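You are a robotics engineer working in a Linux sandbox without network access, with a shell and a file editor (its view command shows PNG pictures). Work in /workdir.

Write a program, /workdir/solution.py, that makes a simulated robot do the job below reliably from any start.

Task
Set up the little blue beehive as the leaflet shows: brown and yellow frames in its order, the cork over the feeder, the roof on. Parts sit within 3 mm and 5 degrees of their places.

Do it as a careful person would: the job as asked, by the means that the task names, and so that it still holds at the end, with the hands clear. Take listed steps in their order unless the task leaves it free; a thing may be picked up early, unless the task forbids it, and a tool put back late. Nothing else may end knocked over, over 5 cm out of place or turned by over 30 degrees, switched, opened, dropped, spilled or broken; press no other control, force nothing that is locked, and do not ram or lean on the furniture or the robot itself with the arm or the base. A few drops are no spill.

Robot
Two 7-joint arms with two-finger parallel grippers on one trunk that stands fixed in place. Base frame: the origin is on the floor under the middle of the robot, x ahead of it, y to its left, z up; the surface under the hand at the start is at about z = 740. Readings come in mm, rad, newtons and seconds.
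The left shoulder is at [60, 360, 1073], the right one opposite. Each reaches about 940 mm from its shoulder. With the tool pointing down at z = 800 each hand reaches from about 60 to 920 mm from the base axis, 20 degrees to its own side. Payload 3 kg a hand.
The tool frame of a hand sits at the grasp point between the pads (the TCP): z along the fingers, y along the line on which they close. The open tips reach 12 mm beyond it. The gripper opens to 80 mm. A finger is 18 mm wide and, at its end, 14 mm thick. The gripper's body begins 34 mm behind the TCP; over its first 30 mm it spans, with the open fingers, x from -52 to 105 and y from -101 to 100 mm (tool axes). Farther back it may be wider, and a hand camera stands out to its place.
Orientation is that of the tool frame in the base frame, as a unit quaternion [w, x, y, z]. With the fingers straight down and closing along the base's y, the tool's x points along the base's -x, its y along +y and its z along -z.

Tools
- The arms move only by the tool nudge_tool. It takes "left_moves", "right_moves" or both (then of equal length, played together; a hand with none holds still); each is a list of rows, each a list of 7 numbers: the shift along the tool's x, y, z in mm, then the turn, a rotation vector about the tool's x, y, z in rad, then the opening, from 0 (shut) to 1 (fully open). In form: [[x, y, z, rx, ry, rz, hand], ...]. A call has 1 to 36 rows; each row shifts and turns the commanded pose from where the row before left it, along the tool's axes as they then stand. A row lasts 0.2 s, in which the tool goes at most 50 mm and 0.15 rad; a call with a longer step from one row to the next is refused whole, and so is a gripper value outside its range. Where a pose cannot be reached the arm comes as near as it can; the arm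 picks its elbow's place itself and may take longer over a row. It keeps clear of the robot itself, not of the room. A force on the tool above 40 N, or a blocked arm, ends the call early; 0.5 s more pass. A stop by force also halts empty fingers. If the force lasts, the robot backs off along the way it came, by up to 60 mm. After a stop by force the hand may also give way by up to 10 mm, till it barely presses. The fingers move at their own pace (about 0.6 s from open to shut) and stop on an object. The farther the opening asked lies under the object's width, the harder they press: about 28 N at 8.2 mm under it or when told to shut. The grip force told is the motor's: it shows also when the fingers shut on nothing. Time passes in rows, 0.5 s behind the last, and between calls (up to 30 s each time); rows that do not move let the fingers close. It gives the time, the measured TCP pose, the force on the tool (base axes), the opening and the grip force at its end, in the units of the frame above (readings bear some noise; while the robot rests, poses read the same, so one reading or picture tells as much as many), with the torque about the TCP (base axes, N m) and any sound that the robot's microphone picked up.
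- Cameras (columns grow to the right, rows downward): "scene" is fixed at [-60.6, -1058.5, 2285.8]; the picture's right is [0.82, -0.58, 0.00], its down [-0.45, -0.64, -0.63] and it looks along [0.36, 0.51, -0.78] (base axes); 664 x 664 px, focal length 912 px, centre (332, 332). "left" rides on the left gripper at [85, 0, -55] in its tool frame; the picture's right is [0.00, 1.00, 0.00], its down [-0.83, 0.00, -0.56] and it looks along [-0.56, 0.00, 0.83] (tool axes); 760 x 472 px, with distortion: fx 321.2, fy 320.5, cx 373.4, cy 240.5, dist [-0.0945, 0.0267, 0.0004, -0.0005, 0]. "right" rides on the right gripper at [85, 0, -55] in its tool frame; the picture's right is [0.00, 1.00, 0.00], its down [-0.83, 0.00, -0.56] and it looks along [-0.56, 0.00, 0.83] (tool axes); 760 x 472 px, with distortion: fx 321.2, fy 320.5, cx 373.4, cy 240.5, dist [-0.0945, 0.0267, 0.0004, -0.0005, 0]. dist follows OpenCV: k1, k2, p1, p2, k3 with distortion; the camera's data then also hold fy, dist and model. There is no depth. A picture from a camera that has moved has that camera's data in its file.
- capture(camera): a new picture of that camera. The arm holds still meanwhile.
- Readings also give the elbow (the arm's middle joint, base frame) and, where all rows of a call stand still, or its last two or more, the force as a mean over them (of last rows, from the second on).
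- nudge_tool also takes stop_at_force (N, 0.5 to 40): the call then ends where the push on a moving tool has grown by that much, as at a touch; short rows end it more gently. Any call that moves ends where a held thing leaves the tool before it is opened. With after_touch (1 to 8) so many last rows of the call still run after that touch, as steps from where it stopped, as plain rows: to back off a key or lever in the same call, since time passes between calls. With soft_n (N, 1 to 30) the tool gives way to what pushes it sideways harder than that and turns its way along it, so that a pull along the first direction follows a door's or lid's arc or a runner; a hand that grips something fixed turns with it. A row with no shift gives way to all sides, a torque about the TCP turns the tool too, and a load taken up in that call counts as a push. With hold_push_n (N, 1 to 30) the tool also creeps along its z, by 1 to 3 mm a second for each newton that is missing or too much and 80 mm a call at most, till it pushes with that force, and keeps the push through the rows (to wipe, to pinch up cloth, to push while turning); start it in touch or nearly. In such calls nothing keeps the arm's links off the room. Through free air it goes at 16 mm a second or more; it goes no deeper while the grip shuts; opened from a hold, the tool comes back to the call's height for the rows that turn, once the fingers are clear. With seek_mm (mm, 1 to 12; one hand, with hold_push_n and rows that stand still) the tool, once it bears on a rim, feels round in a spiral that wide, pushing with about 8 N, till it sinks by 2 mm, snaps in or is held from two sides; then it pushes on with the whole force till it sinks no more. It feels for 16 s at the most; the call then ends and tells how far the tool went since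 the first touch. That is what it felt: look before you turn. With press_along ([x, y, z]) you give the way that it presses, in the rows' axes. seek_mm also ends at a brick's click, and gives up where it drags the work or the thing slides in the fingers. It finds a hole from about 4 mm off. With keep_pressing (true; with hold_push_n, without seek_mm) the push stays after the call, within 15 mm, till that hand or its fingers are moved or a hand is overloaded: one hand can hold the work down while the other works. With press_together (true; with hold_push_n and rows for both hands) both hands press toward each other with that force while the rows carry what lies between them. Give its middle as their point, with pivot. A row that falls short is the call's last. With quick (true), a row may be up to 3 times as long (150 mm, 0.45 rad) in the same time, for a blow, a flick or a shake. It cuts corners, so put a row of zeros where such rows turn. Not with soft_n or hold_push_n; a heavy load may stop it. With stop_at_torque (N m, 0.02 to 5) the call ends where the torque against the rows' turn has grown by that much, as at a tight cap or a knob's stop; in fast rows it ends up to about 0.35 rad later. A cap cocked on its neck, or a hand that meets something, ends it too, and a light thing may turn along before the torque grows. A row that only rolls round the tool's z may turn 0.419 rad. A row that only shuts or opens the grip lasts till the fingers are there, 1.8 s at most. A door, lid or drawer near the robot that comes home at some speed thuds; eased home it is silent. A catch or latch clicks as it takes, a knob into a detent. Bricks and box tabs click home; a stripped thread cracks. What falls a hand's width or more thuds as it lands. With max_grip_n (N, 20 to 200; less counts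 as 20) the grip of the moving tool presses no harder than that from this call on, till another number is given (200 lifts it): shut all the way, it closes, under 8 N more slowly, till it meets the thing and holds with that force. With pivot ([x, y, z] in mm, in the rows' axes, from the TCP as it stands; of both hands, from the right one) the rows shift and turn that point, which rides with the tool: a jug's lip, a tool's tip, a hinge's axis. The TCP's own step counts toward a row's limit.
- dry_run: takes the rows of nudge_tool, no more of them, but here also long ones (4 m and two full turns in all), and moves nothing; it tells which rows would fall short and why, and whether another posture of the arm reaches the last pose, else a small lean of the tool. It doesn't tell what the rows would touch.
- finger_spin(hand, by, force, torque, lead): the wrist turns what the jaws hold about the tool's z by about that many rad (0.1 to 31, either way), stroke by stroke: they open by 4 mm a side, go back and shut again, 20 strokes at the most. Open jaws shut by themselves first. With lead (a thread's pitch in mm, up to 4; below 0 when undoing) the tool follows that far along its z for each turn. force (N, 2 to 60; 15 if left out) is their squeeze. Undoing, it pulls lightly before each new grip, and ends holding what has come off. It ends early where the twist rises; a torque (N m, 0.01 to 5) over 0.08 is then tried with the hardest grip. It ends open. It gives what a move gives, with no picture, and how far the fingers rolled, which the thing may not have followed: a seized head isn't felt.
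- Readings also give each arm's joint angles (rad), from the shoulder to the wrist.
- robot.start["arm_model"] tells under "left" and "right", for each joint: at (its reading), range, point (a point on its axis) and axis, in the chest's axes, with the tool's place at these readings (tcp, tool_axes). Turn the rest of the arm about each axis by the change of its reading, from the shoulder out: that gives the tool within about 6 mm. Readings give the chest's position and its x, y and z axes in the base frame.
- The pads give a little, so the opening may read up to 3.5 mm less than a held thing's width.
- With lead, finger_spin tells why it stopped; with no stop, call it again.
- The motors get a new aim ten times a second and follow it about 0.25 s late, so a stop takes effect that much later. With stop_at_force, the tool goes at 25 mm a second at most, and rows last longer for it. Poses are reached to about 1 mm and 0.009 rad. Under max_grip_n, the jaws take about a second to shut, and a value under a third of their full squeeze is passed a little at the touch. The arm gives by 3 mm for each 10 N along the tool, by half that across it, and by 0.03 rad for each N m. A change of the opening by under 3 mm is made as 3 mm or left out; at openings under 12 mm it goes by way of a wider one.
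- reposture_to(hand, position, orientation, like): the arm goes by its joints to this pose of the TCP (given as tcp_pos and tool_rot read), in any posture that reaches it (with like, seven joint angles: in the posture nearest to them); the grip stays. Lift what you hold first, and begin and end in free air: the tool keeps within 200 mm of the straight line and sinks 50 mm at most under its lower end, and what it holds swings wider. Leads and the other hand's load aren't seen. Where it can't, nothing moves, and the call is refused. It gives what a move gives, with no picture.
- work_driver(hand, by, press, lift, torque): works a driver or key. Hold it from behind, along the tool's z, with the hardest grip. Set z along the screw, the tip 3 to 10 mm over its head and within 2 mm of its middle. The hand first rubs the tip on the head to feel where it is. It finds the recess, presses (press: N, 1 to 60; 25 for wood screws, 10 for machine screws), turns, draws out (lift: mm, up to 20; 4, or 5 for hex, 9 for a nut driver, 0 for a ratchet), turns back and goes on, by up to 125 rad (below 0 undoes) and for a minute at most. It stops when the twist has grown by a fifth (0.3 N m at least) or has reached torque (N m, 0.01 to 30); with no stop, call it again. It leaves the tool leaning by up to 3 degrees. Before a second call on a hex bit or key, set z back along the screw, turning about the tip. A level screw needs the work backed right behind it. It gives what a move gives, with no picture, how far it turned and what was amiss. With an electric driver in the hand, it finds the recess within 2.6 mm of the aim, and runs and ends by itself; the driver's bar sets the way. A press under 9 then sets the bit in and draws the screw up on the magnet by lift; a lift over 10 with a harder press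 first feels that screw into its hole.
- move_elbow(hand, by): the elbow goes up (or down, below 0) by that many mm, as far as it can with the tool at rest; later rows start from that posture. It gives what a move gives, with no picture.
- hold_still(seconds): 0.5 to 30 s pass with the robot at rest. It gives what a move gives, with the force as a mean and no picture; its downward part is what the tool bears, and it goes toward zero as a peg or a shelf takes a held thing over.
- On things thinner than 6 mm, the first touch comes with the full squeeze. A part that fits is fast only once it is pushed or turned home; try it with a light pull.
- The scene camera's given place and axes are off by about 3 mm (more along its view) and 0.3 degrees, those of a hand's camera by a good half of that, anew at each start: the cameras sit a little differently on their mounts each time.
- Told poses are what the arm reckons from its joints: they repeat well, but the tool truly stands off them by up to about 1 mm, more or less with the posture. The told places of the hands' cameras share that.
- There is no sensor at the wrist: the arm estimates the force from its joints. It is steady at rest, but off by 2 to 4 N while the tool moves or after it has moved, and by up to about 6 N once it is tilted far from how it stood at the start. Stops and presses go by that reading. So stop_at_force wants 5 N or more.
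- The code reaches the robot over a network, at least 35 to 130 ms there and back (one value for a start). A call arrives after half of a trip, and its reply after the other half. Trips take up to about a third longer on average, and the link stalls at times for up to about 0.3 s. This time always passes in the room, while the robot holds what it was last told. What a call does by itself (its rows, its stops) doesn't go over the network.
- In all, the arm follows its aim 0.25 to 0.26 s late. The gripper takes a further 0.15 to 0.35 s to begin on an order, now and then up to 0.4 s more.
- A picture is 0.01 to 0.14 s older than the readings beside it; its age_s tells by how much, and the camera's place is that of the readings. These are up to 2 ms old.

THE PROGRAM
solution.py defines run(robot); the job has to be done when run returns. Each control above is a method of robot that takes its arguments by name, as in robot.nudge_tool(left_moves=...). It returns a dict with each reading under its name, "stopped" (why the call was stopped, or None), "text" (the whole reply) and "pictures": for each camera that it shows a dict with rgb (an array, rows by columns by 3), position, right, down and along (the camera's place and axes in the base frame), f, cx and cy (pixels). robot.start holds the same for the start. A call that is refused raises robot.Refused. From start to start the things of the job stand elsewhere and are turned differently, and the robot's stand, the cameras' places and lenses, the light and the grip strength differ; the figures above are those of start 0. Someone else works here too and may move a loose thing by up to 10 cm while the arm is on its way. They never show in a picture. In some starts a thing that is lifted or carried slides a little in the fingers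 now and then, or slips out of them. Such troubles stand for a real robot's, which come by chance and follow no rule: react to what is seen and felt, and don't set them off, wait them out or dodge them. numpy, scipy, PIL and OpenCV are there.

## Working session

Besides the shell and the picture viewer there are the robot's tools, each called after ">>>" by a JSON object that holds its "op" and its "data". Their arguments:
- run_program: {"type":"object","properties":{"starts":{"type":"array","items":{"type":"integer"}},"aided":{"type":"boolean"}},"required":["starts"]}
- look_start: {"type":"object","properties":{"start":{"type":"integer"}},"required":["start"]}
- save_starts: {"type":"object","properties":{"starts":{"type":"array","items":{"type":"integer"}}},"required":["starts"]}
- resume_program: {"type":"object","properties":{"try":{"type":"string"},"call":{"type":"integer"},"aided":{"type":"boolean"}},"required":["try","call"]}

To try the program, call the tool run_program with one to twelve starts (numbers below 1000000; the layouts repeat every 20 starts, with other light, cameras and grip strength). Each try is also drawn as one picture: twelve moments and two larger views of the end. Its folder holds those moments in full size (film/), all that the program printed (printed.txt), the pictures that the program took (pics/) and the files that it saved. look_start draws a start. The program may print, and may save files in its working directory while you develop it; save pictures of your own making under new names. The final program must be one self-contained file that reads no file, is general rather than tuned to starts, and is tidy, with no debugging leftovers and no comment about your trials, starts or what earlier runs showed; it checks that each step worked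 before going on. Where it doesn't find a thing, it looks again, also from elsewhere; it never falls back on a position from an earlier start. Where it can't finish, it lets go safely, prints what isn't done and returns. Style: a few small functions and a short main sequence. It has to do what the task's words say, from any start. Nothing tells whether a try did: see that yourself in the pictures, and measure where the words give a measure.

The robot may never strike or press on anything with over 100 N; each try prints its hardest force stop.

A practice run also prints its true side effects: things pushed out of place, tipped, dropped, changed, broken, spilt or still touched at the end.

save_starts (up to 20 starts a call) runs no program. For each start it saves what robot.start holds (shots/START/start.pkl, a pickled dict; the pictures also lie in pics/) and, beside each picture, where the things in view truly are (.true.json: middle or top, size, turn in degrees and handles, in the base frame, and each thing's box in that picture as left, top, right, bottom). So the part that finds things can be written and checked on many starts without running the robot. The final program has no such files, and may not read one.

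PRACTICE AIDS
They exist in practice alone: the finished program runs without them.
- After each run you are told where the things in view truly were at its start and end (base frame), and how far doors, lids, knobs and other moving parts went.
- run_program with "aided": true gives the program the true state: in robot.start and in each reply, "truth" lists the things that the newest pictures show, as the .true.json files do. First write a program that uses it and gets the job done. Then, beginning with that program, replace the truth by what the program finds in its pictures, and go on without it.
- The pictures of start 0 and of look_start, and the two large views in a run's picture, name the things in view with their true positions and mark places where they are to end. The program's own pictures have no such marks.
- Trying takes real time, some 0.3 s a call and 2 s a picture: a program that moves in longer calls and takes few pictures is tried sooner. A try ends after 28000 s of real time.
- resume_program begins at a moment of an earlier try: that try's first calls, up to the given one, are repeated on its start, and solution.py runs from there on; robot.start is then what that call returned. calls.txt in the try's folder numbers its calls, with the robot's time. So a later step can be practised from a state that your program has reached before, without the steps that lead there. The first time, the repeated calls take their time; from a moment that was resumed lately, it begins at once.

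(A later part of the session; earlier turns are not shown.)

```bash
cd /workdir && sed -n 1,450p solution.py
```

```text
"""Sets up the little blue mating hive as its leaflet shows.

Every part is a small solid model. It is found by fitting the model's edges to the pictures of the
hand cameras, taken with a grasp that is free both where it lies and where it goes, measured again
in the fingers, set down by feel and checked in its place. Lengths are in mm, angles in degrees,
and a pose is a 4 x 4 matrix.
"""
from collections import namedtuple
from contextlib import suppress
from functools import cached_property
from itertools import chain, islice, product

import cv2
import numpy as np
from scipy.spatial import ConvexHull
from scipy.spatial.transform import Rotation

X, Y, Z = np.eye(3)
HERE = np.eye(4)
TABLE, MAT = 740, 752


# ---------------------------------------------------------------- poses

def dot(a, b):
    return np.einsum("...c,...c", a, b)


def unit(v):
    return v / np.sqrt(dot(v, v))[..., None]


def pose(rotation=np.eye(3), position=(0, 0, 0)):
    result = np.eye(4)
    result[:3, :3], result[:3, 3] = rotation, position
    return result


def shift(x=0.0, y=0.0, z=0.0):
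    return pose(position=(x, y, z))


def turn(axis, degrees):
    return pose(Rotation.from_rotvec(unit(axis) * degrees, degrees=True).as_matrix())


def twist(steps):
    """The poses that shift by steps[..., :3] and turn by the rotation vectors steps[..., 3:]."""
    steps = np.asarray(steps, float)
    result = np.tile(np.eye(4), steps.shape[:-1] + (1, 1))
    turns = Rotation.from_rotvec(steps[..., 3:].reshape(-1, 3), degrees=True).as_matrix()
    result[..., :3, :3] = turns.reshape(steps.shape[:-1] + (3, 3))
    result[..., :3, 3] = steps[..., :3]
    return result


def untwist(a):
    return np.r_[a[:3, 3], Rotation.from_matrix(a[:3, :3]).as_rotvec(degrees=True)]


def inv(a):
    return np.linalg.inv(a)


def apply(a, points):
    return points @ np.swapaxes(a[..., :3, :3], -1, -2) + a[..., None, :3, 3]


def about(frame, motions):
    """Motions given along the axes of a frame, as motions in the room."""
    return frame @ motions @ inv(frame)


def gap(a, b):
    """The distance and the angle between two poses."""
    step = untwist(inv(a) @ b)
    return np.linalg.norm(step[:3]), np.linalg.norm(step[3:])


def angle(a, b):
    return np.degrees(np.arccos(np.clip(unit(a) @ unit(b), -1, 1)))


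def swing(a, b):
    """The shortest turn that takes direction a to direction b."""
    return pose(Rotation.align_vectors([b], [a])[0].as_matrix())


# ---------------------------------------------------------------- solids

def box(xs, ys, zs):
    """The corners of a box; a single number stands for a range from minus it to plus it."""
    return np.array(list(product(*[(-r, r) if np.isscalar(r) else r for r in (xs, ys, zs)])), float)


def rod(*rings, y=0.0):
    """The corners of an upright round solid through rings of (radius, height)."""
    angles = np.arange(32) * np.pi / 16
    return np.array([(r * np.cos(a), y + r * np.sin(a), z) for r, z in rings for a in angles])


def hull_edges(hull, spacing):
    """Points along the edges of a convex solid: rows of place, direction and both face normals."""
    rows = []
    for i, k in product(range(len(hull.simplices)), range(3)):
        j = hull.neighbors[i, k]
        first, second = hull.equations[[i, j], :3]
        if i < j and first @ second < 0.999:
            a, b = hull.points[np.delete(hull.simplices[i], k)]
            count = int(np.linalg.norm(b - a) / spacing + 0.618 * (3 * i + k) % 1)
            rows += [(a + (b - a) * (n + 0.5) / count, unit(b - a), first, second) for n in range(count)]
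    return np.reshape(rows, (-1, 4, 3))


class Shape:
    """A body made of convex solids. Marks (holes, slits) only add their top outline to its edges,
    and blanks only add to its bulk. Edges under the height `shaded` are lost in its own shadow."""

    def __init__(self, solids, marks=(), blanks=(), spacing=3.0, shaded=-np.inf):
        self.solids, self.spacing = [*solids, *blanks], spacing
        self.corners = np.vstack(self.solids)
        self.bounds = box(*zip(self.corners.min(0), self.corners.max(0)))
        self.middle = self.bounds.mean(0)
        self.radius = np.linalg.norm(self.corners - self.middle, axis=1).max()
        hulls = [ConvexHull(s) for s in self.solids]
        self.planes = [np.unique(h.equations.round(5), axis=0) for h in hulls]
        self.wire = np.vstack([np.vstack([h.points, h.points.mean(0), hull_edges(h, spacing)[:, 0]]) for h in hulls])
        edges = np.vstack([hull_edges(h, spacing) for h in hulls[:len(solids)]])
        filled = sum(self.distance(edges[:, 0] + 0.2 * (a * edges[:, 2] + b * edges[:, 3])) < 0
                     for a, b in product((-1, 1), repeat=2))
        outlines = [hull_edges(ConvexHull(m), spacing) for m in marks]
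        edges = edges[(filled % 2 == 1) & (edges[:, 0, 2] > shaded)]
        self.edges = np.vstack([edges, *[e[e[:, 2:, 2].max(1) > 0.99] for e in outlines]])

    def distance(self, points):
        """How far points lie outside the body (below 0: inside)."""
        return np.min([(p[:, :3] @ points.T + p[:, 3:]).max(0) for p in self.planes], axis=0)

    def nearest(self, other, place, limit):
        """The least distance from the body to the edges of another, if that is under limit."""
        points = place[:3, :3] @ other.wire.T + place[:3, 3:]
        close = ((points > self.bounds[:1].T - limit) & (points < self.bounds[-1:].T + limit)).all(0)
        return self.distance(points.T[close]).min(initial=limit) if close.any() else limit

    def hides(self, points, eye):
        """Which points the body hides from an eye."""
        hidden = np.zeros(len(points), bool)
        for p in self.planes:
            near, far = p[:, :3] @ points.T + p[:, 3:] + 0.15, p[:, :3] @ eye[:, None] + p[:, 3:] + 0.15
            if not ((near > 0) & (far > 0)).any(0).all():
                cut = near / (near - far + 1e-9)
                enter = np.where(near > 0, np.where(far > 0, 2, cut), 0).max(0)
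                leave = np.where((near <= 0) & (far > 0), cut, 1).min(0)
                hidden |= enter < leave
        return hidden


def clearance(bodies, others, limit=8.0, floor=-np.inf):
    """The least distance, up to limit, from some (shape, pose) pairs to others and to the table.
    The first distance under floor will do."""
    least = min(limit, *[apply(place, shape.corners)[:, 2].min() - TABLE for shape, place in bodies])
    inward = inv(np.reshape([place for _, place in others], (-1, 4, 4)))
    bounds = np.reshape([shape.bounds[[0, -1]] for shape, _ in others], (-1, 2, 3))
    for shape, place in bodies:
        middles = apply(inward @ place, shape.middle)[:, 0]
        distances = np.linalg.norm(middles - np.clip(middles, bounds[:, 0], bounds[:, 1]), axis=1)
        for k in np.flatnonzero(distances < shape.radius + limit):
            if least < floor:
                return least
            other, between = others[k][0], inward[k] @ place
            least = min(least, other.nearest(shape, between, limit), shape.nearest(other, inv(between), limit))
    return least


# ---------------------------------------------------------------- the kit
# The hive's axes: origin under the middle of its body, entrance toward -x, feeder toward -y.

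def pair(solid, axis):
    """A solid and its mirror image across an axis."""
    return [solid, solid * (1 - 2 * axis)]


HIVE = Shape(
    [box(69, 133, (0, 16)), *pair(box((59, 69), 133, (16, 119)), X), *pair(box(59, (119, 133), (16, 119)), Y),
     *pair(box((50, 59), 119, (16, 106)), X), box(50, (-71, -66), (16, 49)), box((-105, -69), 60, (0, 10)),
     *pair(box((-79, -76.5), (20, 34), (10, 55)), Y)],
    blanks=[*pair(rod((3, 119), (3, 130), (1.5, 133), y=126), Y), *pair(box((50, 59), (-74, 119), (106, 112)), X),
            *pair(box((-76.5, -69), (27, 34), (10, 55)), Y)], spacing=4, shaded=1)
BOARD = Shape(
    [box(175, 470, (-12, 0)), box((-146, -112), (-373, -339), (0, 34)),
     *[box((x, x + 10), (-420, -350), (0, 20)) for x in (-74, -56)],
     *[box((-64, -56), (y, y + 8), (0, 20)) for y in (-420, -358)],
     *[box((x, x + 9), (-435, -195), (76, 88)) for x in (-9, 100)],
     *[box((x, x + 9), (y, y + 10), (0, 76)) for x in (-9, 100) for y in (-435, -205)]], spacing=8)
FEEDER = Shape([*pair(box(48, (19, 22), (0, 73)), Y), *pair(box((45, 48), 19, (0, 73)), X), box(45, 19, (0, 44))])
LID = Shape([box(48, 22.2, (5.6, 8)), box(5.9, 8.9, (8, 25))], blanks=[box(44, 18, (0, 5.6))],
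            marks=[m for x in (15, 22, 29, 36) for m in pair(box((x - 1.5, x + 1.5), 14.5, (7, 8)), X)])
FRAME = Shape([box(58, 8, (82, 91)), *pair(box((39, 45.5), 6.3, (2, 82)), X), box(39, 6.3, (2, 6))],
              blanks=[box(39, 2, (6, 82))])
GATE = Shape([box(2.6, 25, (0, 92)), box((-19.5, -2.6), 12.7, (67, 91))])
CROWN = Shape([box(69, 133, (0, 8)), box(60, (-37, -23), (8, 29)), box(60, (61, 75), (8, 29))], shaded=1,
              marks=[rod((r, 0), (r, 8), y=y) for r, y in ((3.8, -126), (3.8, 126), (12.2, -90), (8.7, 22))])
CORK = Shape([rod((16.8, 8), (16.8, 22), (14.8, 24)), rod((9.5, 0), (11, 2), (11, 8))], spacing=2)
PLUG = Shape([rod((12.5, 30), (12.5, 44), (10.7, 46)), rod((7.5, 22), (7.5, 30)),
              rod((3, 0), (5, 6), (5, 22))], spacing=2)
ROOF = Shape([box(79.6, 143.8, (35, 43)), *pair(box((72, 79.6), 143.8, (0, 35)), X),
              *pair(box(72, (136, 143.8), (0, 35)), Y), box(10.6, 49.5, (43, 62))], shaded=1)

FINGER = Shape([box(9, (0, 14), (-6, 12)), np.vstack([box(9.5, (0, 15), (-6, -5)), box(10.5, (8, 27), (-42, -34))])])
PALM = Shape([np.vstack([box(17, 97, (-36, -35)), box(21, 103, (-60, -48)), box(31, 101, (-100, -88))]),
              rod((47, -100), (55, -260)), box((-53, -25), 16, (-98, -53))], spacing=6)
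CAMERA = Shape([box((68, 106), 16, (-82, -42)), box((20, 70), 8, (-105, -62))], spacing=6)

# Ranges of hue, saturation and value.
ANY = (0, 360), (0, 1), (0, 1)
GREEN = (65, 150), (0.25, 1), (0.06, 1)
PALE = (0, 360), (0, 0.35), (0.3, 1)
BROWN = (-10, 33), (0.15, 1), (0.04, 1)
YELLOW = (30, 70), (0.14, 1), (0.15, 1)
ORANGE = (2, 24), (0.4, 1), (0.35, 1)
WOOD = (22, 65), (0.1, 0.75), (0.2, 1)
RED = (-20, 10), (0.25, 1), (0.15, 1)

RACK_SLOTS = np.array([shift(50, -215 - 40 * k, 5.5) for k in range(6)])
BROWN_SLOTS, YELLOW_SLOTS = (69, 7, -24), (100, 38, -55)

Grip = namedtuple("Grip", "pose width cost roll")


def hand_bodies(tool, opening):
    """The fingers, the palm and the camera as (shape, pose) pairs."""
    return [*[(FINGER, tool @ turn(Z, side) @ shift(y=opening / 2)) for side in (0, 180)], (PALM, tool), (CAMERA, tool)]


def pinches(points, across, width, leans, depth=9, toward=-Z, cost=0.0, roll=0):
    """Grips that close along an axis, with the finger tips depth beyond any of some points. A thin
    part lines up between the fingers even if they come at it askew by roll."""
    for point, lean, side in product(points, leans, (1, -1)):
        along = turn(across, lean)[:3, :3] @ toward
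        axes = np.c_[np.cross(side * across, along), side * across, along]
        yield Grip(pose(axes, point + (depth - 12) * along), width, cost + min(abs(lean), 30) / 50, roll)


class Thing:
    """Something on the table, and where it was last seen. It looks the same after each of its
    turns, and may be found upright or in one of its other rests."""

    def __init__(self, name, shape, colour, turns=1, rests=()):
        self.name, self.shape, self.colour, self.rests = name, shape, colour, np.array([HERE, *rests])
        self.turns = [turn(Z, 360 * k / turns) for k in range(turns)]
        self.round = turns > 2
        self.play = np.repeat([4, np.degrees(4 / shape.radius)], 3)
        self.place, self.base, self.fitted = None, None, False

    @property
    def middle(self):
        return apply(self.place, self.shape.middle)[0]

    @property
    def heights(self):
        return apply(self.place, self.shape.corners)[:, 2]

    def goes(self, base, seat, stops, *grips, slack=2.2, tolerance=3.2):
        """Makes this a part with a seat on a base. On its way down it is aimed anew at each stop, and
        it has caught on something if it stays more than slack too high. It may be seen to sit
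        tolerance beside its seat."""
        self.base, self.seat, self.stops = base, shift(*seat), [shift(*stop) for stop in stops]
        self.slack, self.tolerance = slack, tolerance
        aloft, self.grips = shift(z=2 * TABLE), []
        for grip in chain(*grips):
            room = clearance(hand_bodies(aloft @ grip.pose, grip.width + 9), [(self.shape, aloft)], 4)
            if room > 0.5:
                self.grips.append(grip._replace(cost=grip.cost + (4 - room) / 2))
        return self


def unpack(hive):
    """The parts in the leaflet's order."""
    slight, wide, round_about = range(-20, 21, 10), range(-35, 36, 7), range(0, 360, 15)
    on_edge, on_end, upside_down = turn(X, 90), turn(Y, 90), turn(Y, 180)
    feeder = Thing("feeder", FEEDER, GREEN, 2, [on_edge, on_end, upside_down]).goes(
        hive, (0, -95, 16), [(0, 0, 120), (0, 0, 40)],
        pinches([(x, 20.5, 71) for x in (-30, 30)], Y, 3, wide, roll=14),
        pinches([(x, 20.5, 74) for x in (-32, 0, 32)], Y, 3, wide, depth=8, cost=1, roll=14),
        pinches([(38, 0, 10), (38, 0, 30), (0, 0, 10)], Y, 44, range(45, 271, 15), depth=5, cost=3),
        pinches([(0, 10, 36.7)], Z, 73.5, range(-45, 46, 15), depth=5, toward=-Y, cost=3), slack=4, tolerance=2.2)
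    lid = Thing("feeder lid", LID, PALE, 2, [turn(Y, 158), turn(X, 128)]).goes(
        feeder, (0, 0, 68), [(0, 0, 50), (0, 0, 12)],
        pinches([(0, 0, 21)], X, 12, slight), pinches([(0, 0, 21)], Y, 18, slight, cost=0.5),
        pinches([(25, 0, 6.5), (0, 0, 6.5)], Y, 44, range(90, 271, 15), depth=4, cost=3),
        pinches([(25, 22, 4), (0, 22, 4)], Z, 6.5, range(-30, 31, 15), toward=-Y, cost=6, roll=14))
    frames = [Thing(name, FRAME, colour, 2, [on_edge]).goes(
        hive, (0, y, 25.3), [(0, 0, 110), (0, 0, 18)],
        *[pinches([(57.5, 0, 86.5)], Z, 9, range(-30, 31, 15), depth=4, toward=s * Y, cost=3) for s in (1, -1)],
        *[pinches([(x, 0, 91)], Y, 16, [lean], depth=depth - abs(lean) / 7, cost=x / 20 + (7 - depth) / 4, roll=24)
          for x, depth, lean in product((0, 15, 30), (7, 5), wide)],
        pinches([(48, 0, 90), (56, 0, 89)], Y, 16, range(-36, 61, 12), depth=5, cost=12, roll=24),
        pinches([(44, 0, 45), (42, 0, 4)], Y, 12.6, range(60, 211, 15), depth=6, cost=12), slack=3.5)
        for name, colour, slots in (("brown frame", BROWN, BROWN_SLOTS), ("yellow frame", YELLOW, YELLOW_SLOTS))
        for y in slots]
    lying = [turn(Y, -78), turn(Y, -55), on_end, turn(Y, -90) @ turn(Z, 65), turn(Y, -90) @ turn(Z, -65)]
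    gate = Thing("entrance gate", GATE, ORANGE, 1, lying).goes(
        hive, (-73, 0, 12), [(-10, 0, 60), (0, 0, 50)],
        pinches([(x, 0, 82) for x in (-15.5, -17.5)], Y, 25, [0]),
        pinches([(-15, 0, 80)], Y, 25, range(-135, 0, 15), depth=7),
        pinches([(0, 0, z) for z in (25, 40, 55, 70)], Y, 50, round_about, depth=4),
        pinches([(0, 0, z) for z in (12, 35)], Y, 50, [-90], depth=1.2, cost=3),
        *[pinches([(0, 0, z) for z in (55, 70, 84)], turn(Z, roll)[:3, 1], 50, range(60, 136, 15), depth=6, cost=5)
          for roll in (-12, 12)],
        *[pinches([(0, 22 * s, z) for z in (20, 40)], X, 6, range(-45, 46, 15), toward=-s * Y, roll=14)
          for s in (1, -1)], slack=5)
    crown = Thing("crown board", CROWN, WOOD).goes(
        hive, (0, 0, 119), [(0, 0, 40), (0, 0, 19)],
        pinches([(0, -30, 22)], Y, 14, slight), pinches([(0, 68, 22)], Y, 14, slight, cost=6), slack=3.5)
    cork = Thing("cork", CORK, WOOD, 12, [on_end, upside_down]).goes(
        crown, (0, -90, 0), [(0, 0, 35), (0, 0, 13)], pinches([(0, 0, 20)], Y, 34, slight),
        pinches([(0, 0, 10)], Y, 34, range(75, 181, 15), depth=4))
    plug = Thing("queen cell plug", PLUG, RED, 12, [turn(Y, 82), upside_down]).goes(
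        crown, (0, 22, -22), [(0, 0, 40), (0, 0, 13)], pinches([(0, 0, 42)], Y, 25, slight),
        pinches([(0, 0, 19)], Y, 15, range(75, 181, 15), depth=5))
    roof = Thing("roof", ROOF, PALE, 2).goes(
        hive, (0, 0, 114), [(0, 0, 60), (0, 0, 42)], pinches([(0, 0, 57)], X, 22, slight), slack=4, tolerance=2.2)
    return [feeder, lid, *frames, gate, crown, cork, plug, roof]


# ---------------------------------------------------------------- seeing

def sample(image, pixels):
    """The values of an image at any array of pixels; 0 beyond its border."""
    flat = pixels.reshape(-1, 2).astype(np.float32)
    grid = np.resize(flat, (len(flat) // 1024 + 1, 1024, 2))
    values = cv2.remap(image, grid, None, cv2.INTER_LINEAR)
    return values.reshape(-1, *image.shape[2:])[:len(flat)].reshape(pixels.shape[:-1] + image.shape[2:])


def smooth(image):
    return cv2.GaussianBlur(np.float32(image), (0, 0), 0.8)


def clarity(gx, gy, nx, ny):
    """How clearly, from 0 to 1, colour slopes (gx, gy) show an edge with the normal (nx, ny)."""
    across, along = (np.sqrt(dot(g, g)) for g in (gx * nx + gy * ny, gx * ny - gy * nx))
    strength = np.maximum(across - 1.5 * along, 0)
    return strength / (strength + 0.04)


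class View:
    """One picture of a hand camera. Bodies are the (shape, pose) pairs of the hands in it."""

    def __init__(self, picture, mount=HERE, bodies=()):
        axes = Rotation.from_matrix(np.c_[picture["right"], picture["down"], picture["along"]])
        self.told = pose(axes.as_matrix(), picture["position"])
        self.camera = self.told @ mount
        self.lens = np.r_[picture["f"], picture.get("fy", picture["f"]), picture["cx"], picture["cy"],
                          picture.get("dist", np.zeros(5))].tolist()
        self.image, self.bodies, self.tints = picture["rgb"], list(bodies), {}
        self.height, self.width = self.image.shape[:2]
        self.slopes = [cv2.Sobel(np.log(smooth(self.image) + 40), -1, dx, 1 - dx, scale=1 / 8) for dx in (1, 0)]

    @property
    def hsv(self):
        return cv2.cvtColor(smooth(self.image) / 255, cv2.COLOR_RGB2HSV)

    def keep_changes(self, older_image):
        """Makes searches pass over whatever looks as it did in an older picture from the same place."""
        now, before = smooth(self.image), smooth(older_image)
        before *= np.median((now + 1) / (before + 1), axis=(0, 1))
        expected = np.clip(now, *[bound(before, np.ones((7, 7))) for bound in (cv2.erode, cv2.dilate)])
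        changed = abs(np.log((now + 20) / (expected + 20))).max(-1) > 0.12
        changed = cv2.dilate(cv2.erode(np.uint8(changed), np.ones((3, 3))), np.ones((11, 11)))
        self.edges_by_direction *= changed
        return self

    def project(self, points):
        fx, fy, cx, cy, k1, k2, p1, p2, k3 = self.lens
        inward = inv(self.camera)[:3].astype(points.dtype)
        local = inward[:, :3] @ points.reshape(-1, 3).T + inward[:, 3:]
        x, y = np.clip(local[:2] / np.maximum(local[2], 1), -2, 2)
        r = x * x + y * y
        gain = 1 + r * (k1 + r * (k2 + r * k3)) + 2 * p1 * y + 2 * p2 * x
        pixels = np.stack([(x * gain + p2 * r) * fx + cx, (y * gain + p1 * r) * fy + cy], -1)
        return pixels.reshape(points.shape[:-1] + (2,))

    def covers(self, pixels):
        column, row = pixels[..., 0], pixels[..., 1]
        return (column > 4) & (column < self.width - 5) & (row > 4) & (row < self.height - 5)

    def outline(self, points, directions):
        """The pixels of edge points and the picture's normals to their edges."""
        pixels = self.project(points)
        along = self.project(points + 0.5 * directions) - pixels + 1e-9
        return pixels, unit(np.stack([along[..., 1], -along[..., 0]], -1))

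    def facing(self, edges, places):
        """What share of each edge's length is turned to the camera, for one pose or an array of them."""
        points, directions, first, second = edges.transpose(1, 0, 2)
        eyes = (inv(places) @ self.camera)[..., :3, 3].astype(edges.dtype)
        a, b, along = (eyes @ v.T - dot(points, v) for v in (first, second, directions))
        squares = dot(eyes, eyes)[..., None] - 2 * eyes @ points.T + dot(points, points)
        return ((a * b < 0) | (a > 0) & (dot(first, second) < 0.8)) * np.sqrt(abs(1.001 - along ** 2 / squares))

    def edges_of(self, shape, place, others=()):
        """The edge points of a shape that show in this view, and their directions, in the shape's axes."""
        points = apply(place, shape.edges[:, 0])
        seen = (self.facing(shape.edges, place) > 0.25) & self.covers(self.project(points))
        for body, at in [(shape, place), *others, *self.bodies]:
            seen[seen] = ~body.hides(apply(inv(at), points[seen]), (inv(at) @ self.camera)[:3, 3])
        return shape.edges[seen, 0], shape.edges[seen, 1]

    def nearest_edges(self, pixels, normals, reach):
        """For each pixel, the offset along its normal to the likeliest edge, and that edge's clarity."""
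        offsets = np.arange(-reach - 0.5, reach + 0.6, 0.5)
        line = pixels[:, None] + offsets[:, None] * normals[:, None]
        lines = line + np.multiply.outer((-1.2, 0, 1.2), normals[:, None, ::-1] * (1, -1))
        profile = clarity(*(sample(s, lines) for s in self.slopes), *normals.T[:, :, None, None]).mean(0)
        before, here, after = profile[:, :-2], profile[:, 1:-1], profile[:, 2:]
        peaks = here * (here >= before) * (here > after)
        best = np.arange(len(pixels)), (peaks * np.exp(-(offsets[1:-1] / reach) ** 2)).argmax(1)
        fine = (after - before)[best] / np.maximum((2 * here - before - after)[best], 1e-6) / 4
        return offsets[1:-1][best[1]] + np.clip(fine, -0.25, 0.25), peaks[best]

    def tinted(self, colour):
        """A weight that is 1 at and beside the pixels of a colour (ranges of hue, saturation and value)."""
        if colour not in self.tints:
            hsv, (low, high) = self.hsv, np.transpose(np.float64(colour))
            hsv[..., 0] = (hsv[..., 0] - low[0]) % 360 + low[0]
            inside = cv2.dilate(cv2.erode(cv2.inRange(hsv, low, high), np.ones((3, 3))), np.ones((9, 9)))
            self.tints[colour] = 0.4 + 0.6 * np.float32(inside > 0)
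        return self.tints[colour]

    @cached_property
    def edges_by_direction(self):
        """Eight maps of the clarity of edges, from 0 to 255."""
        normals = np.float32([(np.cos(a), np.sin(a)) for a in np.arange(8) * np.pi / 8])
        return np.array([np.uint8(255 * clarity(*self.slopes, nx, ny) + 0.5) for nx, ny in normals])

    def pixels_per_mm(self, points):
        return self.lens[0] / np.median(np.linalg.norm(points - self.camera[:3, 3], axis=-1))

    def bustle(self, thing, points, others):
        """How many edges of a thing's colour, and of no other known thing, lie around each point."""
        edges = self.edges_by_direction.max(0) / np.float32(255) * self.tinted(thing.colour) ** 4
        for shape, place in [*others, *self.bodies]:
            for corners in (apply(place, solid) for solid in shape.solids):
                if corners[:, 2].max() > MAT + 4:
                    cv2.fillConvexPoly(edges, cv2.convexHull(np.int32(self.project(corners))), 0)
        blur = 0.4 * thing.shape.radius * self.pixels_per_mm(points)
        around = cv2.GaussianBlur(edges, (0, 0), blur) * cv2.GaussianBlur(self.tinted(thing.colour), (0, 0), blur) ** 6
        return sample(around, self.project(points))
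```

>>> {"op": "run_program", "data": {"starts": [50,51,52,53,54,55,56,57,58,59]}}

```text
start 50: the program ran to its end; ended at 779 s after 389 calls; force stops 0; side effects: none; picture: runs/019_start50/film.png
truly, at the start (base frame, mm): yellow foundation frame middle [845.0, -375.0, 803.0], turned -90.0 degrees; brown comb frame middle [845.0, -255.0, 803.0], turned -90.0 degrees; yellow foundation frame middle [845.0, -415.0, 803.0], turned -90.0 degrees; brown comb frame middle [845.0, -295.0, 803.0], turned -90.0 degrees; brown comb frame middle [845.0, -335.0, 803.0], turned -90.0 degrees; yellow foundation frame middle [845.0, -455.0, 803.0], turned -90.0 degrees; hive feeder middle [696.0, -240.0, 789.0], turned -90.0 degrees; feeder lid middle [623.0, -319.0, 765.0], turned 116.0 degrees; entrance gate middle [613.0, -181.0, 753.0], turned 66.0 degrees; crown board middle [592.0, 235.0, 765.0], turned -170.0 degrees; queen cell plug middle [595.0, -418.0, 763.0], turned 22.0 degrees; cork bung middle [632.0, -487.0, 764.0], turned -79.0 degrees; hive roof middle [868.0, 333.0, 784.0], turned 97.0 degrees; hive body middle [737.0, -40.0, 818.0], turned -90.0 degrees
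truly, at the end (base frame, mm): entrance gate middle [674.0, -37.0, 810.0], turned -90.0 degrees; hive roof middle [756.0, -37.0, 898.0], turned 90.0 degrees
The hive is set up.

start 51: the program ran to its end; ended at 726 s after 376 calls; force stops 0; side effects: none; picture: runs/019_start51/film.png
truly, at the start (base frame, mm): yellow foundation frame middle [745.0, -375.0, 803.0], turned -90.0 degrees; brown comb frame middle [745.0, -255.0, 803.0], turned -90.0 degrees; yellow foundation frame middle [745.0, -415.0, 803.0], turned -90.0 degrees; brown comb frame middle [745.0, -295.0, 803.0], turned -90.0 degrees; brown comb frame middle [745.0, -335.0, 803.0], turned -90.0 degrees; yellow foundation frame middle [745.0, -455.0, 803.0], turned -90.0 degrees; hive feeder middle [635.0, -253.0, 789.0], turned -13.0 degrees; feeder lid middle [491.0, -322.0, 760.0], turned -89.0 degrees; entrance gate middle [624.0, -425.0, 797.0], turned -90.0 degrees; crown board middle [591.0, 315.0, 767.0], turned -77.0 degrees; queen cell plug middle [576.0, -354.0, 775.0], turned -115.0 degrees; cork bung middle [502.0, -412.0, 752.0], turned 135.0 degrees; hive roof middle [782.0, 280.0, 784.0], turned -90.0 degrees; hive body middle [637.0, -40.0, 818.0], turned -90.0 degrees; hive parts board middle [695.0, -40.0, 793.0], turned -90.0 degrees
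truly, at the end (base frame, mm): entrance gate middle [574.0, -38.0, 810.0], turned -90.0 degrees; hive roof middle [654.0, -38.0, 898.0], turned -90.0 degrees
The hive is set up.

start 52: the program ran to its end; ended at 756 s after 393 calls; force stops 0; side effects: none; picture: runs/019_start52/film.png
truly, at the start (base frame, mm): yellow foundation frame middle [845.0, -325.0, 803.0], turned -90.0 degrees; brown comb frame middle [845.0, -205.0, 803.0], turned -90.0 degrees; yellow foundation frame middle [845.0, -365.0, 803.0], turned -90.0 degrees; brown comb frame middle [845.0, -245.0, 803.0], turned -90.0 degrees; brown comb frame middle [845.0, -285.0, 803.0], turned -90.0 degrees; yellow foundation frame middle [845.0, -405.0, 803.0], turned -90.0 degrees; hive feeder middle [577.0, -154.0, 783.0], turned 119.0 degrees; feeder lid middle [623.0, -289.0, 765.0], turned 92.0 degrees; entrance gate middle [548.0, -457.0, 745.0], turned -77.0 degrees; crown board middle [675.0, 385.0, 767.0], turned -74.0 degrees; queen cell plug middle [592.0, -393.0, 763.0], turned 107.0 degrees; cork bung middle [646.0, -405.0, 764.0], turned -18.0 degrees; hive roof middle [882.0, 330.0, 784.0], turned -90.0 degrees; hive body middle [737.0, 10.0, 818.0], turned -90.0 degrees
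truly, at the end (base frame, mm): entrance gate middle [674.0, 12.0, 810.0], turned -90.0 degrees; hive roof middle [755.0, 11.0, 898.0], turned -90.0 degrees
The hive is set up.

start 53: the program ran to its end; ended at 985 s after 464 calls; force stops 0; side effects: none; picture: runs/019_start53/film.png
truly, at the start (base frame, mm): yellow foundation frame middle [795.0, -225.0, 803.0], turned -90.0 degrees; brown comb frame middle [795.0, -105.0, 803.0], turned -90.0 degrees; yellow foundation frame middle [795.0, -265.0, 803.0], turned -90.0 degrees; brown comb frame middle [795.0, -145.0, 803.0], turned -90.0 degrees; brown comb frame middle [795.0, -185.0, 803.0], turned -90.0 degrees; yellow foundation frame middle [795.0, -305.0, 803.0], turned -90.0 degrees; hive feeder middle [525.0, -50.0, 783.0], turned -99.0 degrees; feeder lid middle [645.0, -170.0, 765.0], turned -90.0 degrees; entrance gate middle [629.0, -348.0, 757.0], turned -71.0 degrees; crown board middle [578.0, 426.0, 767.0], turned -115.0 degrees; queen cell plug middle [554.0, -322.0, 763.0], turned -6.0 degrees; cork bung middle [540.0, -249.0, 752.0], turned 161.0 degrees; hive roof middle [832.0, 430.0, 784.0], turned -90.0 degrees; hive body middle [687.0, 110.0, 818.0], turned -90.0 degrees; hive parts board middle [745.0, 110.0, 793.0], turned -90.0 degrees; yellow gift box left front ear middle [493.0, 218.0, 631.0], turned to -0.0 degrees (shut 90.0, open 0.0)
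truly, at the end (base frame, mm): entrance gate middle [623.0, 110.0, 810.0], turned -90.0 degrees; hive roof middle [706.0, 110.0, 898.0], turned -90.0 degrees
truly, parts that move: yellow gift box left front ear turns from 90 (shut) to 0 (open) degrees: -0 at the start, -0 to -0 on the way, -0 at the end; yellow gift box front wall turns from 90 (shut) to 0 (open) degrees: -0 at the start, -0 to -0 on the way, -0 at the end
Setback: the crown board did not come up with the fingers.
The hive is set up.

start 54: the program ran to its end; ended at 1081 s after 490 calls; force stops 0; side effects: none; picture: runs/019_start54/film.png
truly, at the start (base frame, mm): yellow foundation frame middle [795.0, -275.0, 803.0], turned -90.0 degrees; brown comb frame middle [795.0, -155.0, 803.0], turned -90.0 degrees; yellow foundation frame middle [795.0, -315.0, 803.0], turned -90.0 degrees; brown comb frame middle [795.0, -195.0, 803.0], turned -90.0 degrees; brown comb frame middle [795.0, -235.0, 803.0], turned -90.0 degrees; yellow foundation frame middle [795.0, -355.0, 803.0], turned -90.0 degrees; hive feeder middle [534.0, -34.0, 784.0], turned -50.0 degrees; feeder lid middle [539.0, -184.0, 755.0], turned -12.0 degrees; entrance gate middle [630.0, -427.0, 757.0], turned 67.0 degrees; crown board middle [575.0, 322.0, 767.0], turned -173.0 degrees; queen cell plug middle [645.0, -251.0, 775.0], turned 44.0 degrees; cork bung middle [573.0, -300.0, 764.0], turned 7.0 degrees; hive roof middle [832.0, 380.0, 784.0], turned -90.0 degrees; hive body middle [687.0, 60.0, 818.0], turned -90.0 degrees; hive parts board middle [745.0, 60.0, 793.0], turned -90.0 degrees
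truly, at the end (base frame, mm): entrance gate middle [625.0, 61.0, 810.0], turned -90.0 degrees; hive roof middle [707.0, 61.0, 898.0], turned -90.0 degrees
Setback: the brown frame did not come up with the fingers.
Setback: the right arm stopped short (stopped in row 14 (right hand): the held thing left the tool; the commanded pose is now the measured one).
Setback: the yellow frame did not come up with the fingers.
The hive is set up.

start 55: the program ran to its end; ended at 1099 s after 501 calls; force stops 0; side effects: none; picture: runs/019_start55/film.png
truly, at the start (base frame, mm): yellow foundation frame middle [795.0, -225.0, 803.0], turned -90.0 degrees; brown comb frame middle [795.0, -105.0, 803.0], turned -90.0 degrees; yellow foundation frame middle [795.0, -265.0, 803.0], turned -90.0 degrees; brown comb frame middle [795.0, -145.0, 803.0], turned -90.0 degrees; brown comb frame middle [795.0, -185.0, 803.0], turned -90.0 degrees; yellow foundation frame middle [795.0, -305.0, 803.0], turned -90.0 degrees; hive feeder middle [596.0, -59.0, 789.0], turned -90.0 degrees; feeder lid middle [537.0, -170.0, 759.0], turned -144.0 degrees; entrance gate middle [681.0, -137.0, 757.0], turned -158.0 degrees; crown board middle [581.0, 483.0, 767.0], turned -138.0 degrees; queen cell plug middle [621.0, -313.0, 775.0], turned -148.0 degrees; cork bung middle [537.0, -280.0, 752.0], turned -170.0 degrees; hive roof middle [832.0, 430.0, 784.0], turned -90.0 degrees; hive body middle [687.0, 110.0, 818.0], turned -90.0 degrees; hive parts board middle [745.0, 110.0, 793.0], turned -90.0 degrees
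truly, at the end (base frame, mm): entrance gate middle [623.0, 111.0, 810.0], turned -90.0 degrees; hive roof middle [705.0, 110.0, 898.0], turned -90.0 degrees
Setback: the crown board did not come up with the fingers.
Setback: the roof did not come up with the fingers.
The hive is set up.

start 56: the program ran to its end; ended at 869 s after 420 calls; force stops 0; side effects: none; picture: runs/019_start56/film.png
truly, at the start (base frame, mm): yellow foundation frame middle [745.0, -325.0, 803.0], turned -90.0 degrees; brown comb frame middle [745.0, -205.0, 803.0], turned -90.0 degrees; yellow foundation frame middle [745.0, -365.0, 803.0], turned -90.0 degrees; brown comb frame middle [745.0, -245.0, 803.0], turned -90.0 degrees; brown comb frame middle [745.0, -285.0, 803.0], turned -90.0 degrees; yellow foundation frame middle [745.0, -405.0, 803.0], turned -90.0 degrees; hive feeder middle [479.0, -225.0, 782.0], turned -23.0 degrees; feeder lid middle [609.0, -229.0, 765.0], turned -131.0 degrees; entrance gate middle [517.0, -436.0, 750.0], turned -43.0 degrees; crown board middle [529.0, 391.0, 767.0], turned 54.0 degrees; queen cell plug middle [499.0, -373.0, 763.0], turned 113.0 degrees; cork bung middle [575.0, -437.0, 764.0], turned 154.0 degrees; hive roof middle [782.0, 330.0, 784.0], turned -90.0 degrees; hive body middle [637.0, 10.0, 818.0], turned -90.0 degrees; hive parts board middle [695.0, 10.0, 793.0], turned -90.0 degrees
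truly, at the end (base frame, mm): entrance gate middle [574.0, 11.0, 810.0], turned -90.0 degrees; hive roof middle [656.0, 12.0, 898.0], turned -90.0 degrees
Setback: the brown frame did not come up with the fingers.
The hive is set up.

start 57: the program ran to its end; ended at 970 s after 473 calls; force stops 0; side effects: none; picture: runs/019_start57/film.png
truly, at the start (base frame, mm): yellow foundation frame middle [795.0, -325.0, 803.0], turned -90.0 degrees; brown comb frame middle [795.0, -205.0, 803.0], turned -90.0 degrees; yellow foundation frame middle [795.0, -365.0, 803.0], turned -90.0 degrees; brown comb frame middle [795.0, -245.0, 803.0], turned -90.0 degrees; brown comb frame middle [795.0, -285.0, 803.0], turned -90.0 degrees; yellow foundation frame middle [795.0, -405.0, 803.0], turned -90.0 degrees; hive feeder middle [534.0, -166.0, 777.0], turned 5.0 degrees; feeder lid middle [670.0, -239.0, 765.0], turned 101.0 degrees; entrance gate middle [521.0, -459.0, 745.0], turned -74.0 degrees; crown board middle [553.0, 311.0, 766.0], turned 59.0 degrees; queen cell plug middle [550.0, -299.0, 763.0], turned 90.0 degrees; cork bung middle [519.0, -357.0, 752.0], turned -80.0 degrees; hive roof middle [825.0, 373.0, 784.0], turned -97.0 degrees; hive body middle [687.0, 10.0, 818.0], turned -90.0 degrees; hive parts board middle [745.0, 10.0, 793.0], turned -90.0 degrees
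truly, at the end (base frame, mm): entrance gate middle [627.0, 15.0, 810.0], turned -91.0 degrees; hive roof middle [709.0, 13.0, 898.0], turned -91.0 degrees
truly, parts that move: yellow gift box front wall turns from 90 (shut) to 0 (open) degrees: -0 at the start, -0 to -0 on the way, -0 at the end
Setback: the right arm stopped short (stopped in row 5 (right hand): the held thing left the tool; the commanded pose is now the measured one).
The hive is set up.

start 58: the program ran to its end; ended at 897 s after 424 calls; force stops 0; side effects: none; picture: runs/019_start58/film.png
truly, at the start (base frame, mm): yellow foundation frame middle [795.0, -425.0, 803.0], turned -90.0 degrees; brown comb frame middle [795.0, -305.0, 803.0], turned -90.0 degrees; yellow foundation frame middle [795.0, -465.0, 803.0], turned -90.0 degrees; brown comb frame middle [795.0, -345.0, 803.0], turned -90.0 degrees; brown comb frame middle [795.0, -385.0, 803.0], turned -90.0 degrees; yellow foundation frame middle [795.0, -505.0, 803.0], turned -90.0 degrees; hive feeder middle [624.0, -286.0, 789.0], turned 92.0 degrees; feeder lid middle [645.0, -370.0, 765.0], turned -90.0 degrees; entrance gate middle [553.0, -319.0, 750.0], turned -173.0 degrees; crown board middle [556.0, 215.0, 766.0], turned 115.0 degrees; queen cell plug middle [520.0, -415.0, 763.0], turned -132.0 degrees; cork bung middle [557.0, -516.0, 754.0], turned 15.0 degrees; hive roof middle [832.0, 230.0, 784.0], turned -90.0 degrees; hive body middle [687.0, -90.0, 818.0], turned -90.0 degrees
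truly, at the end (base frame, mm): entrance gate middle [624.0, -88.0, 810.0], turned -89.0 degrees; hive roof middle [705.0, -89.0, 898.0], turned -90.0 degrees
The hive is set up.

start 59: the program ran to its end; ended at 1076 s after 490 calls; force stops 0; side effects: none; picture: runs/019_start59/film.png
truly, at the start (base frame, mm): yellow foundation frame middle [745.0, -325.0, 803.0], turned -90.0 degrees; brown comb frame middle [745.0, -205.0, 803.0], turned -90.0 degrees; yellow foundation frame middle [745.0, -365.0, 803.0], turned -90.0 degrees; brown comb frame middle [745.0, -245.0, 803.0], turned -90.0 degrees; brown comb frame middle [745.0, -285.0, 803.0], turned -90.0 degrees; yellow foundation frame middle [745.0, -405.0, 803.0], turned -90.0 degrees; hive feeder middle [559.0, -186.0, 789.0], turned 1.0 degrees; feeder lid middle [595.0, -270.0, 765.0], turned -90.0 degrees; entrance gate middle [479.0, -232.0, 749.0], turned 90.0 degrees; crown board middle [527.0, 378.0, 767.0], turned -19.0 degrees; queen cell plug middle [523.0, -357.0, 775.0], turned 129.0 degrees; cork bung middle [595.0, -438.0, 764.0], turned 16.0 degrees; hive roof middle [782.0, 330.0, 784.0], turned -90.0 degrees; hive body middle [637.0, 10.0, 818.0], turned -90.0 degrees; hive parts board middle [695.0, 10.0, 793.0], turned -90.0 degrees
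truly, at the end (base frame, mm): entrance gate middle [574.0, 11.0, 810.0], turned -90.0 degrees; hive roof middle [655.0, 13.0, 898.0], turned -90.0 degrees
Setback: the feeder lid did not come up with the fingers.
Setback: the feeder lid is not where it was.
Setback: the entrance gate did not come up with the fingers.
The hive is set up.
```

```bash
cd /workdir && cat dev/inner.py; ls runs/019_start50 runs/019_start50/film; ls runs/019_start50/pics | grep png | tr '\n' ' '; echo; tail -130 runs/019_start50/calls.txt | cut -c1-110
```

```text
"raw pictures of the open hive before the crown, and of the crown before the roof"
import sys,re,pickle,cv2,glob,numpy as np
batch=sys.argv[1]; rows=[]
for d in sorted(glob.glob(f'/workdir/runs/{batch}_start*'),key=lambda s:int(s.split('start')[-1])):
    log=open(d+'/log.txt').read(); ims=[]
    for name in ('yellow frame','queen cell plug'):
        n=int(re.findall(r'v(\d+) SITS '+name,log)[-1])
        p=pickle.load(open(f'{d}/v{n:03d}.pkl','rb')); im=cv2.imdecode(p['pic']['rgb'],1)[:,:,::-1]
        im=np.ascontiguousarray((255*(im/255)**.7).astype(np.uint8)[0:380,130:630]); im=cv2.resize(im,None,fx=.75,fy=.75,interpolation=cv2.INTER_AREA)
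        cv2.putText(im,d.split('start')[-1],(5,22),0,.8,(0,255,255),2); ims.append(im)
    rows.append(np.hstack(ims))
rows+= [np.zeros_like(rows[0])]*(len(rows)%2)
cv2.imwrite('/tmp/t.jpg',np.vstack([np.hstack(rows[i:i+2]) for i in range(0,len(rows),2)]))
runs/019_start50:
calls.txt
film
film.png
pics
printed.txt
solution.py

runs/019_start50/film:
00_0s.png
01_27s.png
02_85s.png
03_117s.png
04_155s.png
05_193s.png
06_242s.png
07_305s.png
08_380s.png
09_508s.png
10_631s.png
11_779s.png
000_left.png 000_right.png 000_scene.png 004_left.png 006_left.png 010_right.png 013_right.png 015_right.png 018_right.png 020_right.png 024_left.png 027_left.png 029_left.png 033_right.png 036_right.png 042_right.png 049_right.png 053_right.png 056_right.png 061_right.png 064_right.png 066_right.png 069_right.png 075_right.png 082_right.png 085_right.png 088_right.png 094_right.png 096_right.png 099_right.png 101_right.png 107_right.png 113_right.png 116_right.png 119_right.png 124_right.png 126_right.png 129_right.png 131_right.png 137_right.png 142_right.png 146_right.png 149_right.png 153_right.png 155_right.png 158_right.png 160_right.png 166_right.png 171_right.png 175_right.png 178_right.png 182_right.png 184_right.png 187_right.png 189_right.png 194_right.png 200_right.png 203_right.png 206_right.png 211_right.png 213_right.png 215_right.png 217_right.png 223_right.png 228_right.png 232_right.png 235_right.png 239_right.png 241_right.png 243_right.png 246_right.png 251_right.png 256_right.png 260_right.png 263_right.png 267_right.png 269_right.png 271_right.png 273_right.png 282_left.png 287_left.png 290_right.png 299_right.png 302_right.png 305_right.png 310_right.png 312_right.png 315_left.png 317_left.png 323_right.png 325_right.png 328_right.png 333_right.png 336_right.png 340_right.png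 344_right.png 346_right.png 348_right.png 350_right.png 356_right.png 361_right.png 364_right.png 367_right.png 371_right.png 374_right.png 376_right.png 378_right.png 383_right.png 388_right.png 391_right.png 395_right.png 399_right.png 401_right.png 404_left.png 406_left.png 410_left.png 412_left.png 416_left.png 421_left.png 424_left.png 427_left.png 431_left.png 433_left.png 
260 526.9 s nudge_tool
261 527.1 s capture
262 528.5 s nudge_tool
263 529.9 s nudge_tool
264 530.1 s capture
265 531.4 s nudge_tool
266 534.4 s nudge_tool
267 534.5 s capture
268 536.6 s nudge_tool
269 538.9 s nudge_tool
270 541.3 s nudge_tool
271 541.5 s capture
272 545.7 s nudge_tool
273 545.9 s capture
274 550.8 s nudge_tool
275 554.0 s nudge_tool
276 554.1 s capture
277 558.4 s nudge_tool
278 558.5 s capture
279 564.0 s nudge_tool
280 564.1 s dry_run
281 564.2 s dry_run
282 568.5 s nudge_tool
283 568.6 s capture
284 572.5 s nudge_tool
285 572.6 s capture
286 578.5 s nudge_tool
287 583.8 s nudge_tool
288 583.9 s capture
289 586.5 s nudge_tool
290 587.9 s nudge_tool
291 590.8 s nudge_tool
292 594.8 s nudge_tool
293 595.0 s capture
294 596.4 s nudge_tool
295 598.0 s nudge_tool
296 598.2 s capture
297 599.8 s nudge_tool
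298 601.4 s nudge_tool
299 601.5 s capture
300 604.7 s nudge_tool
301 606.9 s nudge_tool
302 614.2 s nudge_tool
303 614.3 s capture
304 618.2 s nudge_tool
305 618.3 s capture
306 624.1 s nudge_tool
307 624.2 s capture
308 628.5 s nudge_tool
309 628.6 s capture
310 631.3 s dry_run
311 631.5 s dry_run
312 633.7 s nudge_tool
313 639.0 s nudge_tool
314 639.1 s capture
315 641.6 s nudge_tool
316 643.6 s nudge_tool
317 646.4 s nudge_tool
318 649.8 s nudge_tool
319 650.0 s capture
320 651.3 s nudge_tool
321 653.0 s nudge_tool
322 653.1 s capture
323 654.5 s nudge_tool
324 655.9 s nudge_tool
325 656.0 s capture
326 657.5 s nudge_tool
327 659.8 s nudge_tool
328 663.8 s nudge_tool
329 663.9 s capture
330 667.8 s nudge_tool
331 667.9 s capture
332 673.2 s nudge_tool
333 673.3 s capture
334 677.6 s nudge_tool
335 677.7 s capture
336 679.6 s dry_run
337 679.8 s dry_run
338 682.2 s nudge_tool
339 687.1 s nudge_tool
340 687.2 s capture
341 689.7 s nudge_tool
342 691.2 s nudge_tool
343 693.8 s nudge_tool
344 697.4 s nudge_tool
345 697.6 s capture
346 698.9 s nudge_tool
347 700.8 s nudge_tool
348 701.0 s capture
349 702.3 s nudge_tool
350 703.7 s nudge_tool
351 703.8 s capture
352 705.4 s nudge_tool
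353 707.6 s nudge_tool
354 710.6 s nudge_tool
355 710.8 s capture
356 714.6 s nudge_tool
357 714.8 s capture
358 720.0 s nudge_tool
359 723.9 s nudge_tool
360 724.0 s capture
361 728.3 s nudge_tool
362 728.4 s capture
363 730.1 s dry_run
364 730.2 s dry_run
365 733.7 s nudge_tool
366 733.8 s capture
367 737.7 s nudge_tool
368 737.8 s capture
369 742.1 s nudge_tool
370 746.0 s nudge_tool
371 746.1 s capture
372 748.6 s nudge_tool
373 750.1 s nudge_tool
374 752.5 s nudge_tool
375 755.8 s nudge_tool
376 755.9 s capture
377 757.2 s nudge_tool
378 758.8 s nudge_tool
379 758.9 s capture
380 760.2 s nudge_tool
381 762.7 s nudge_tool
382 762.9 s capture
383 765.4 s nudge_tool
384 767.6 s nudge_tool
385 769.9 s nudge_tool
386 770.0 s capture
387 773.9 s nudge_tool
388 774.0 s capture
389 779.2 s nudge_tool
```

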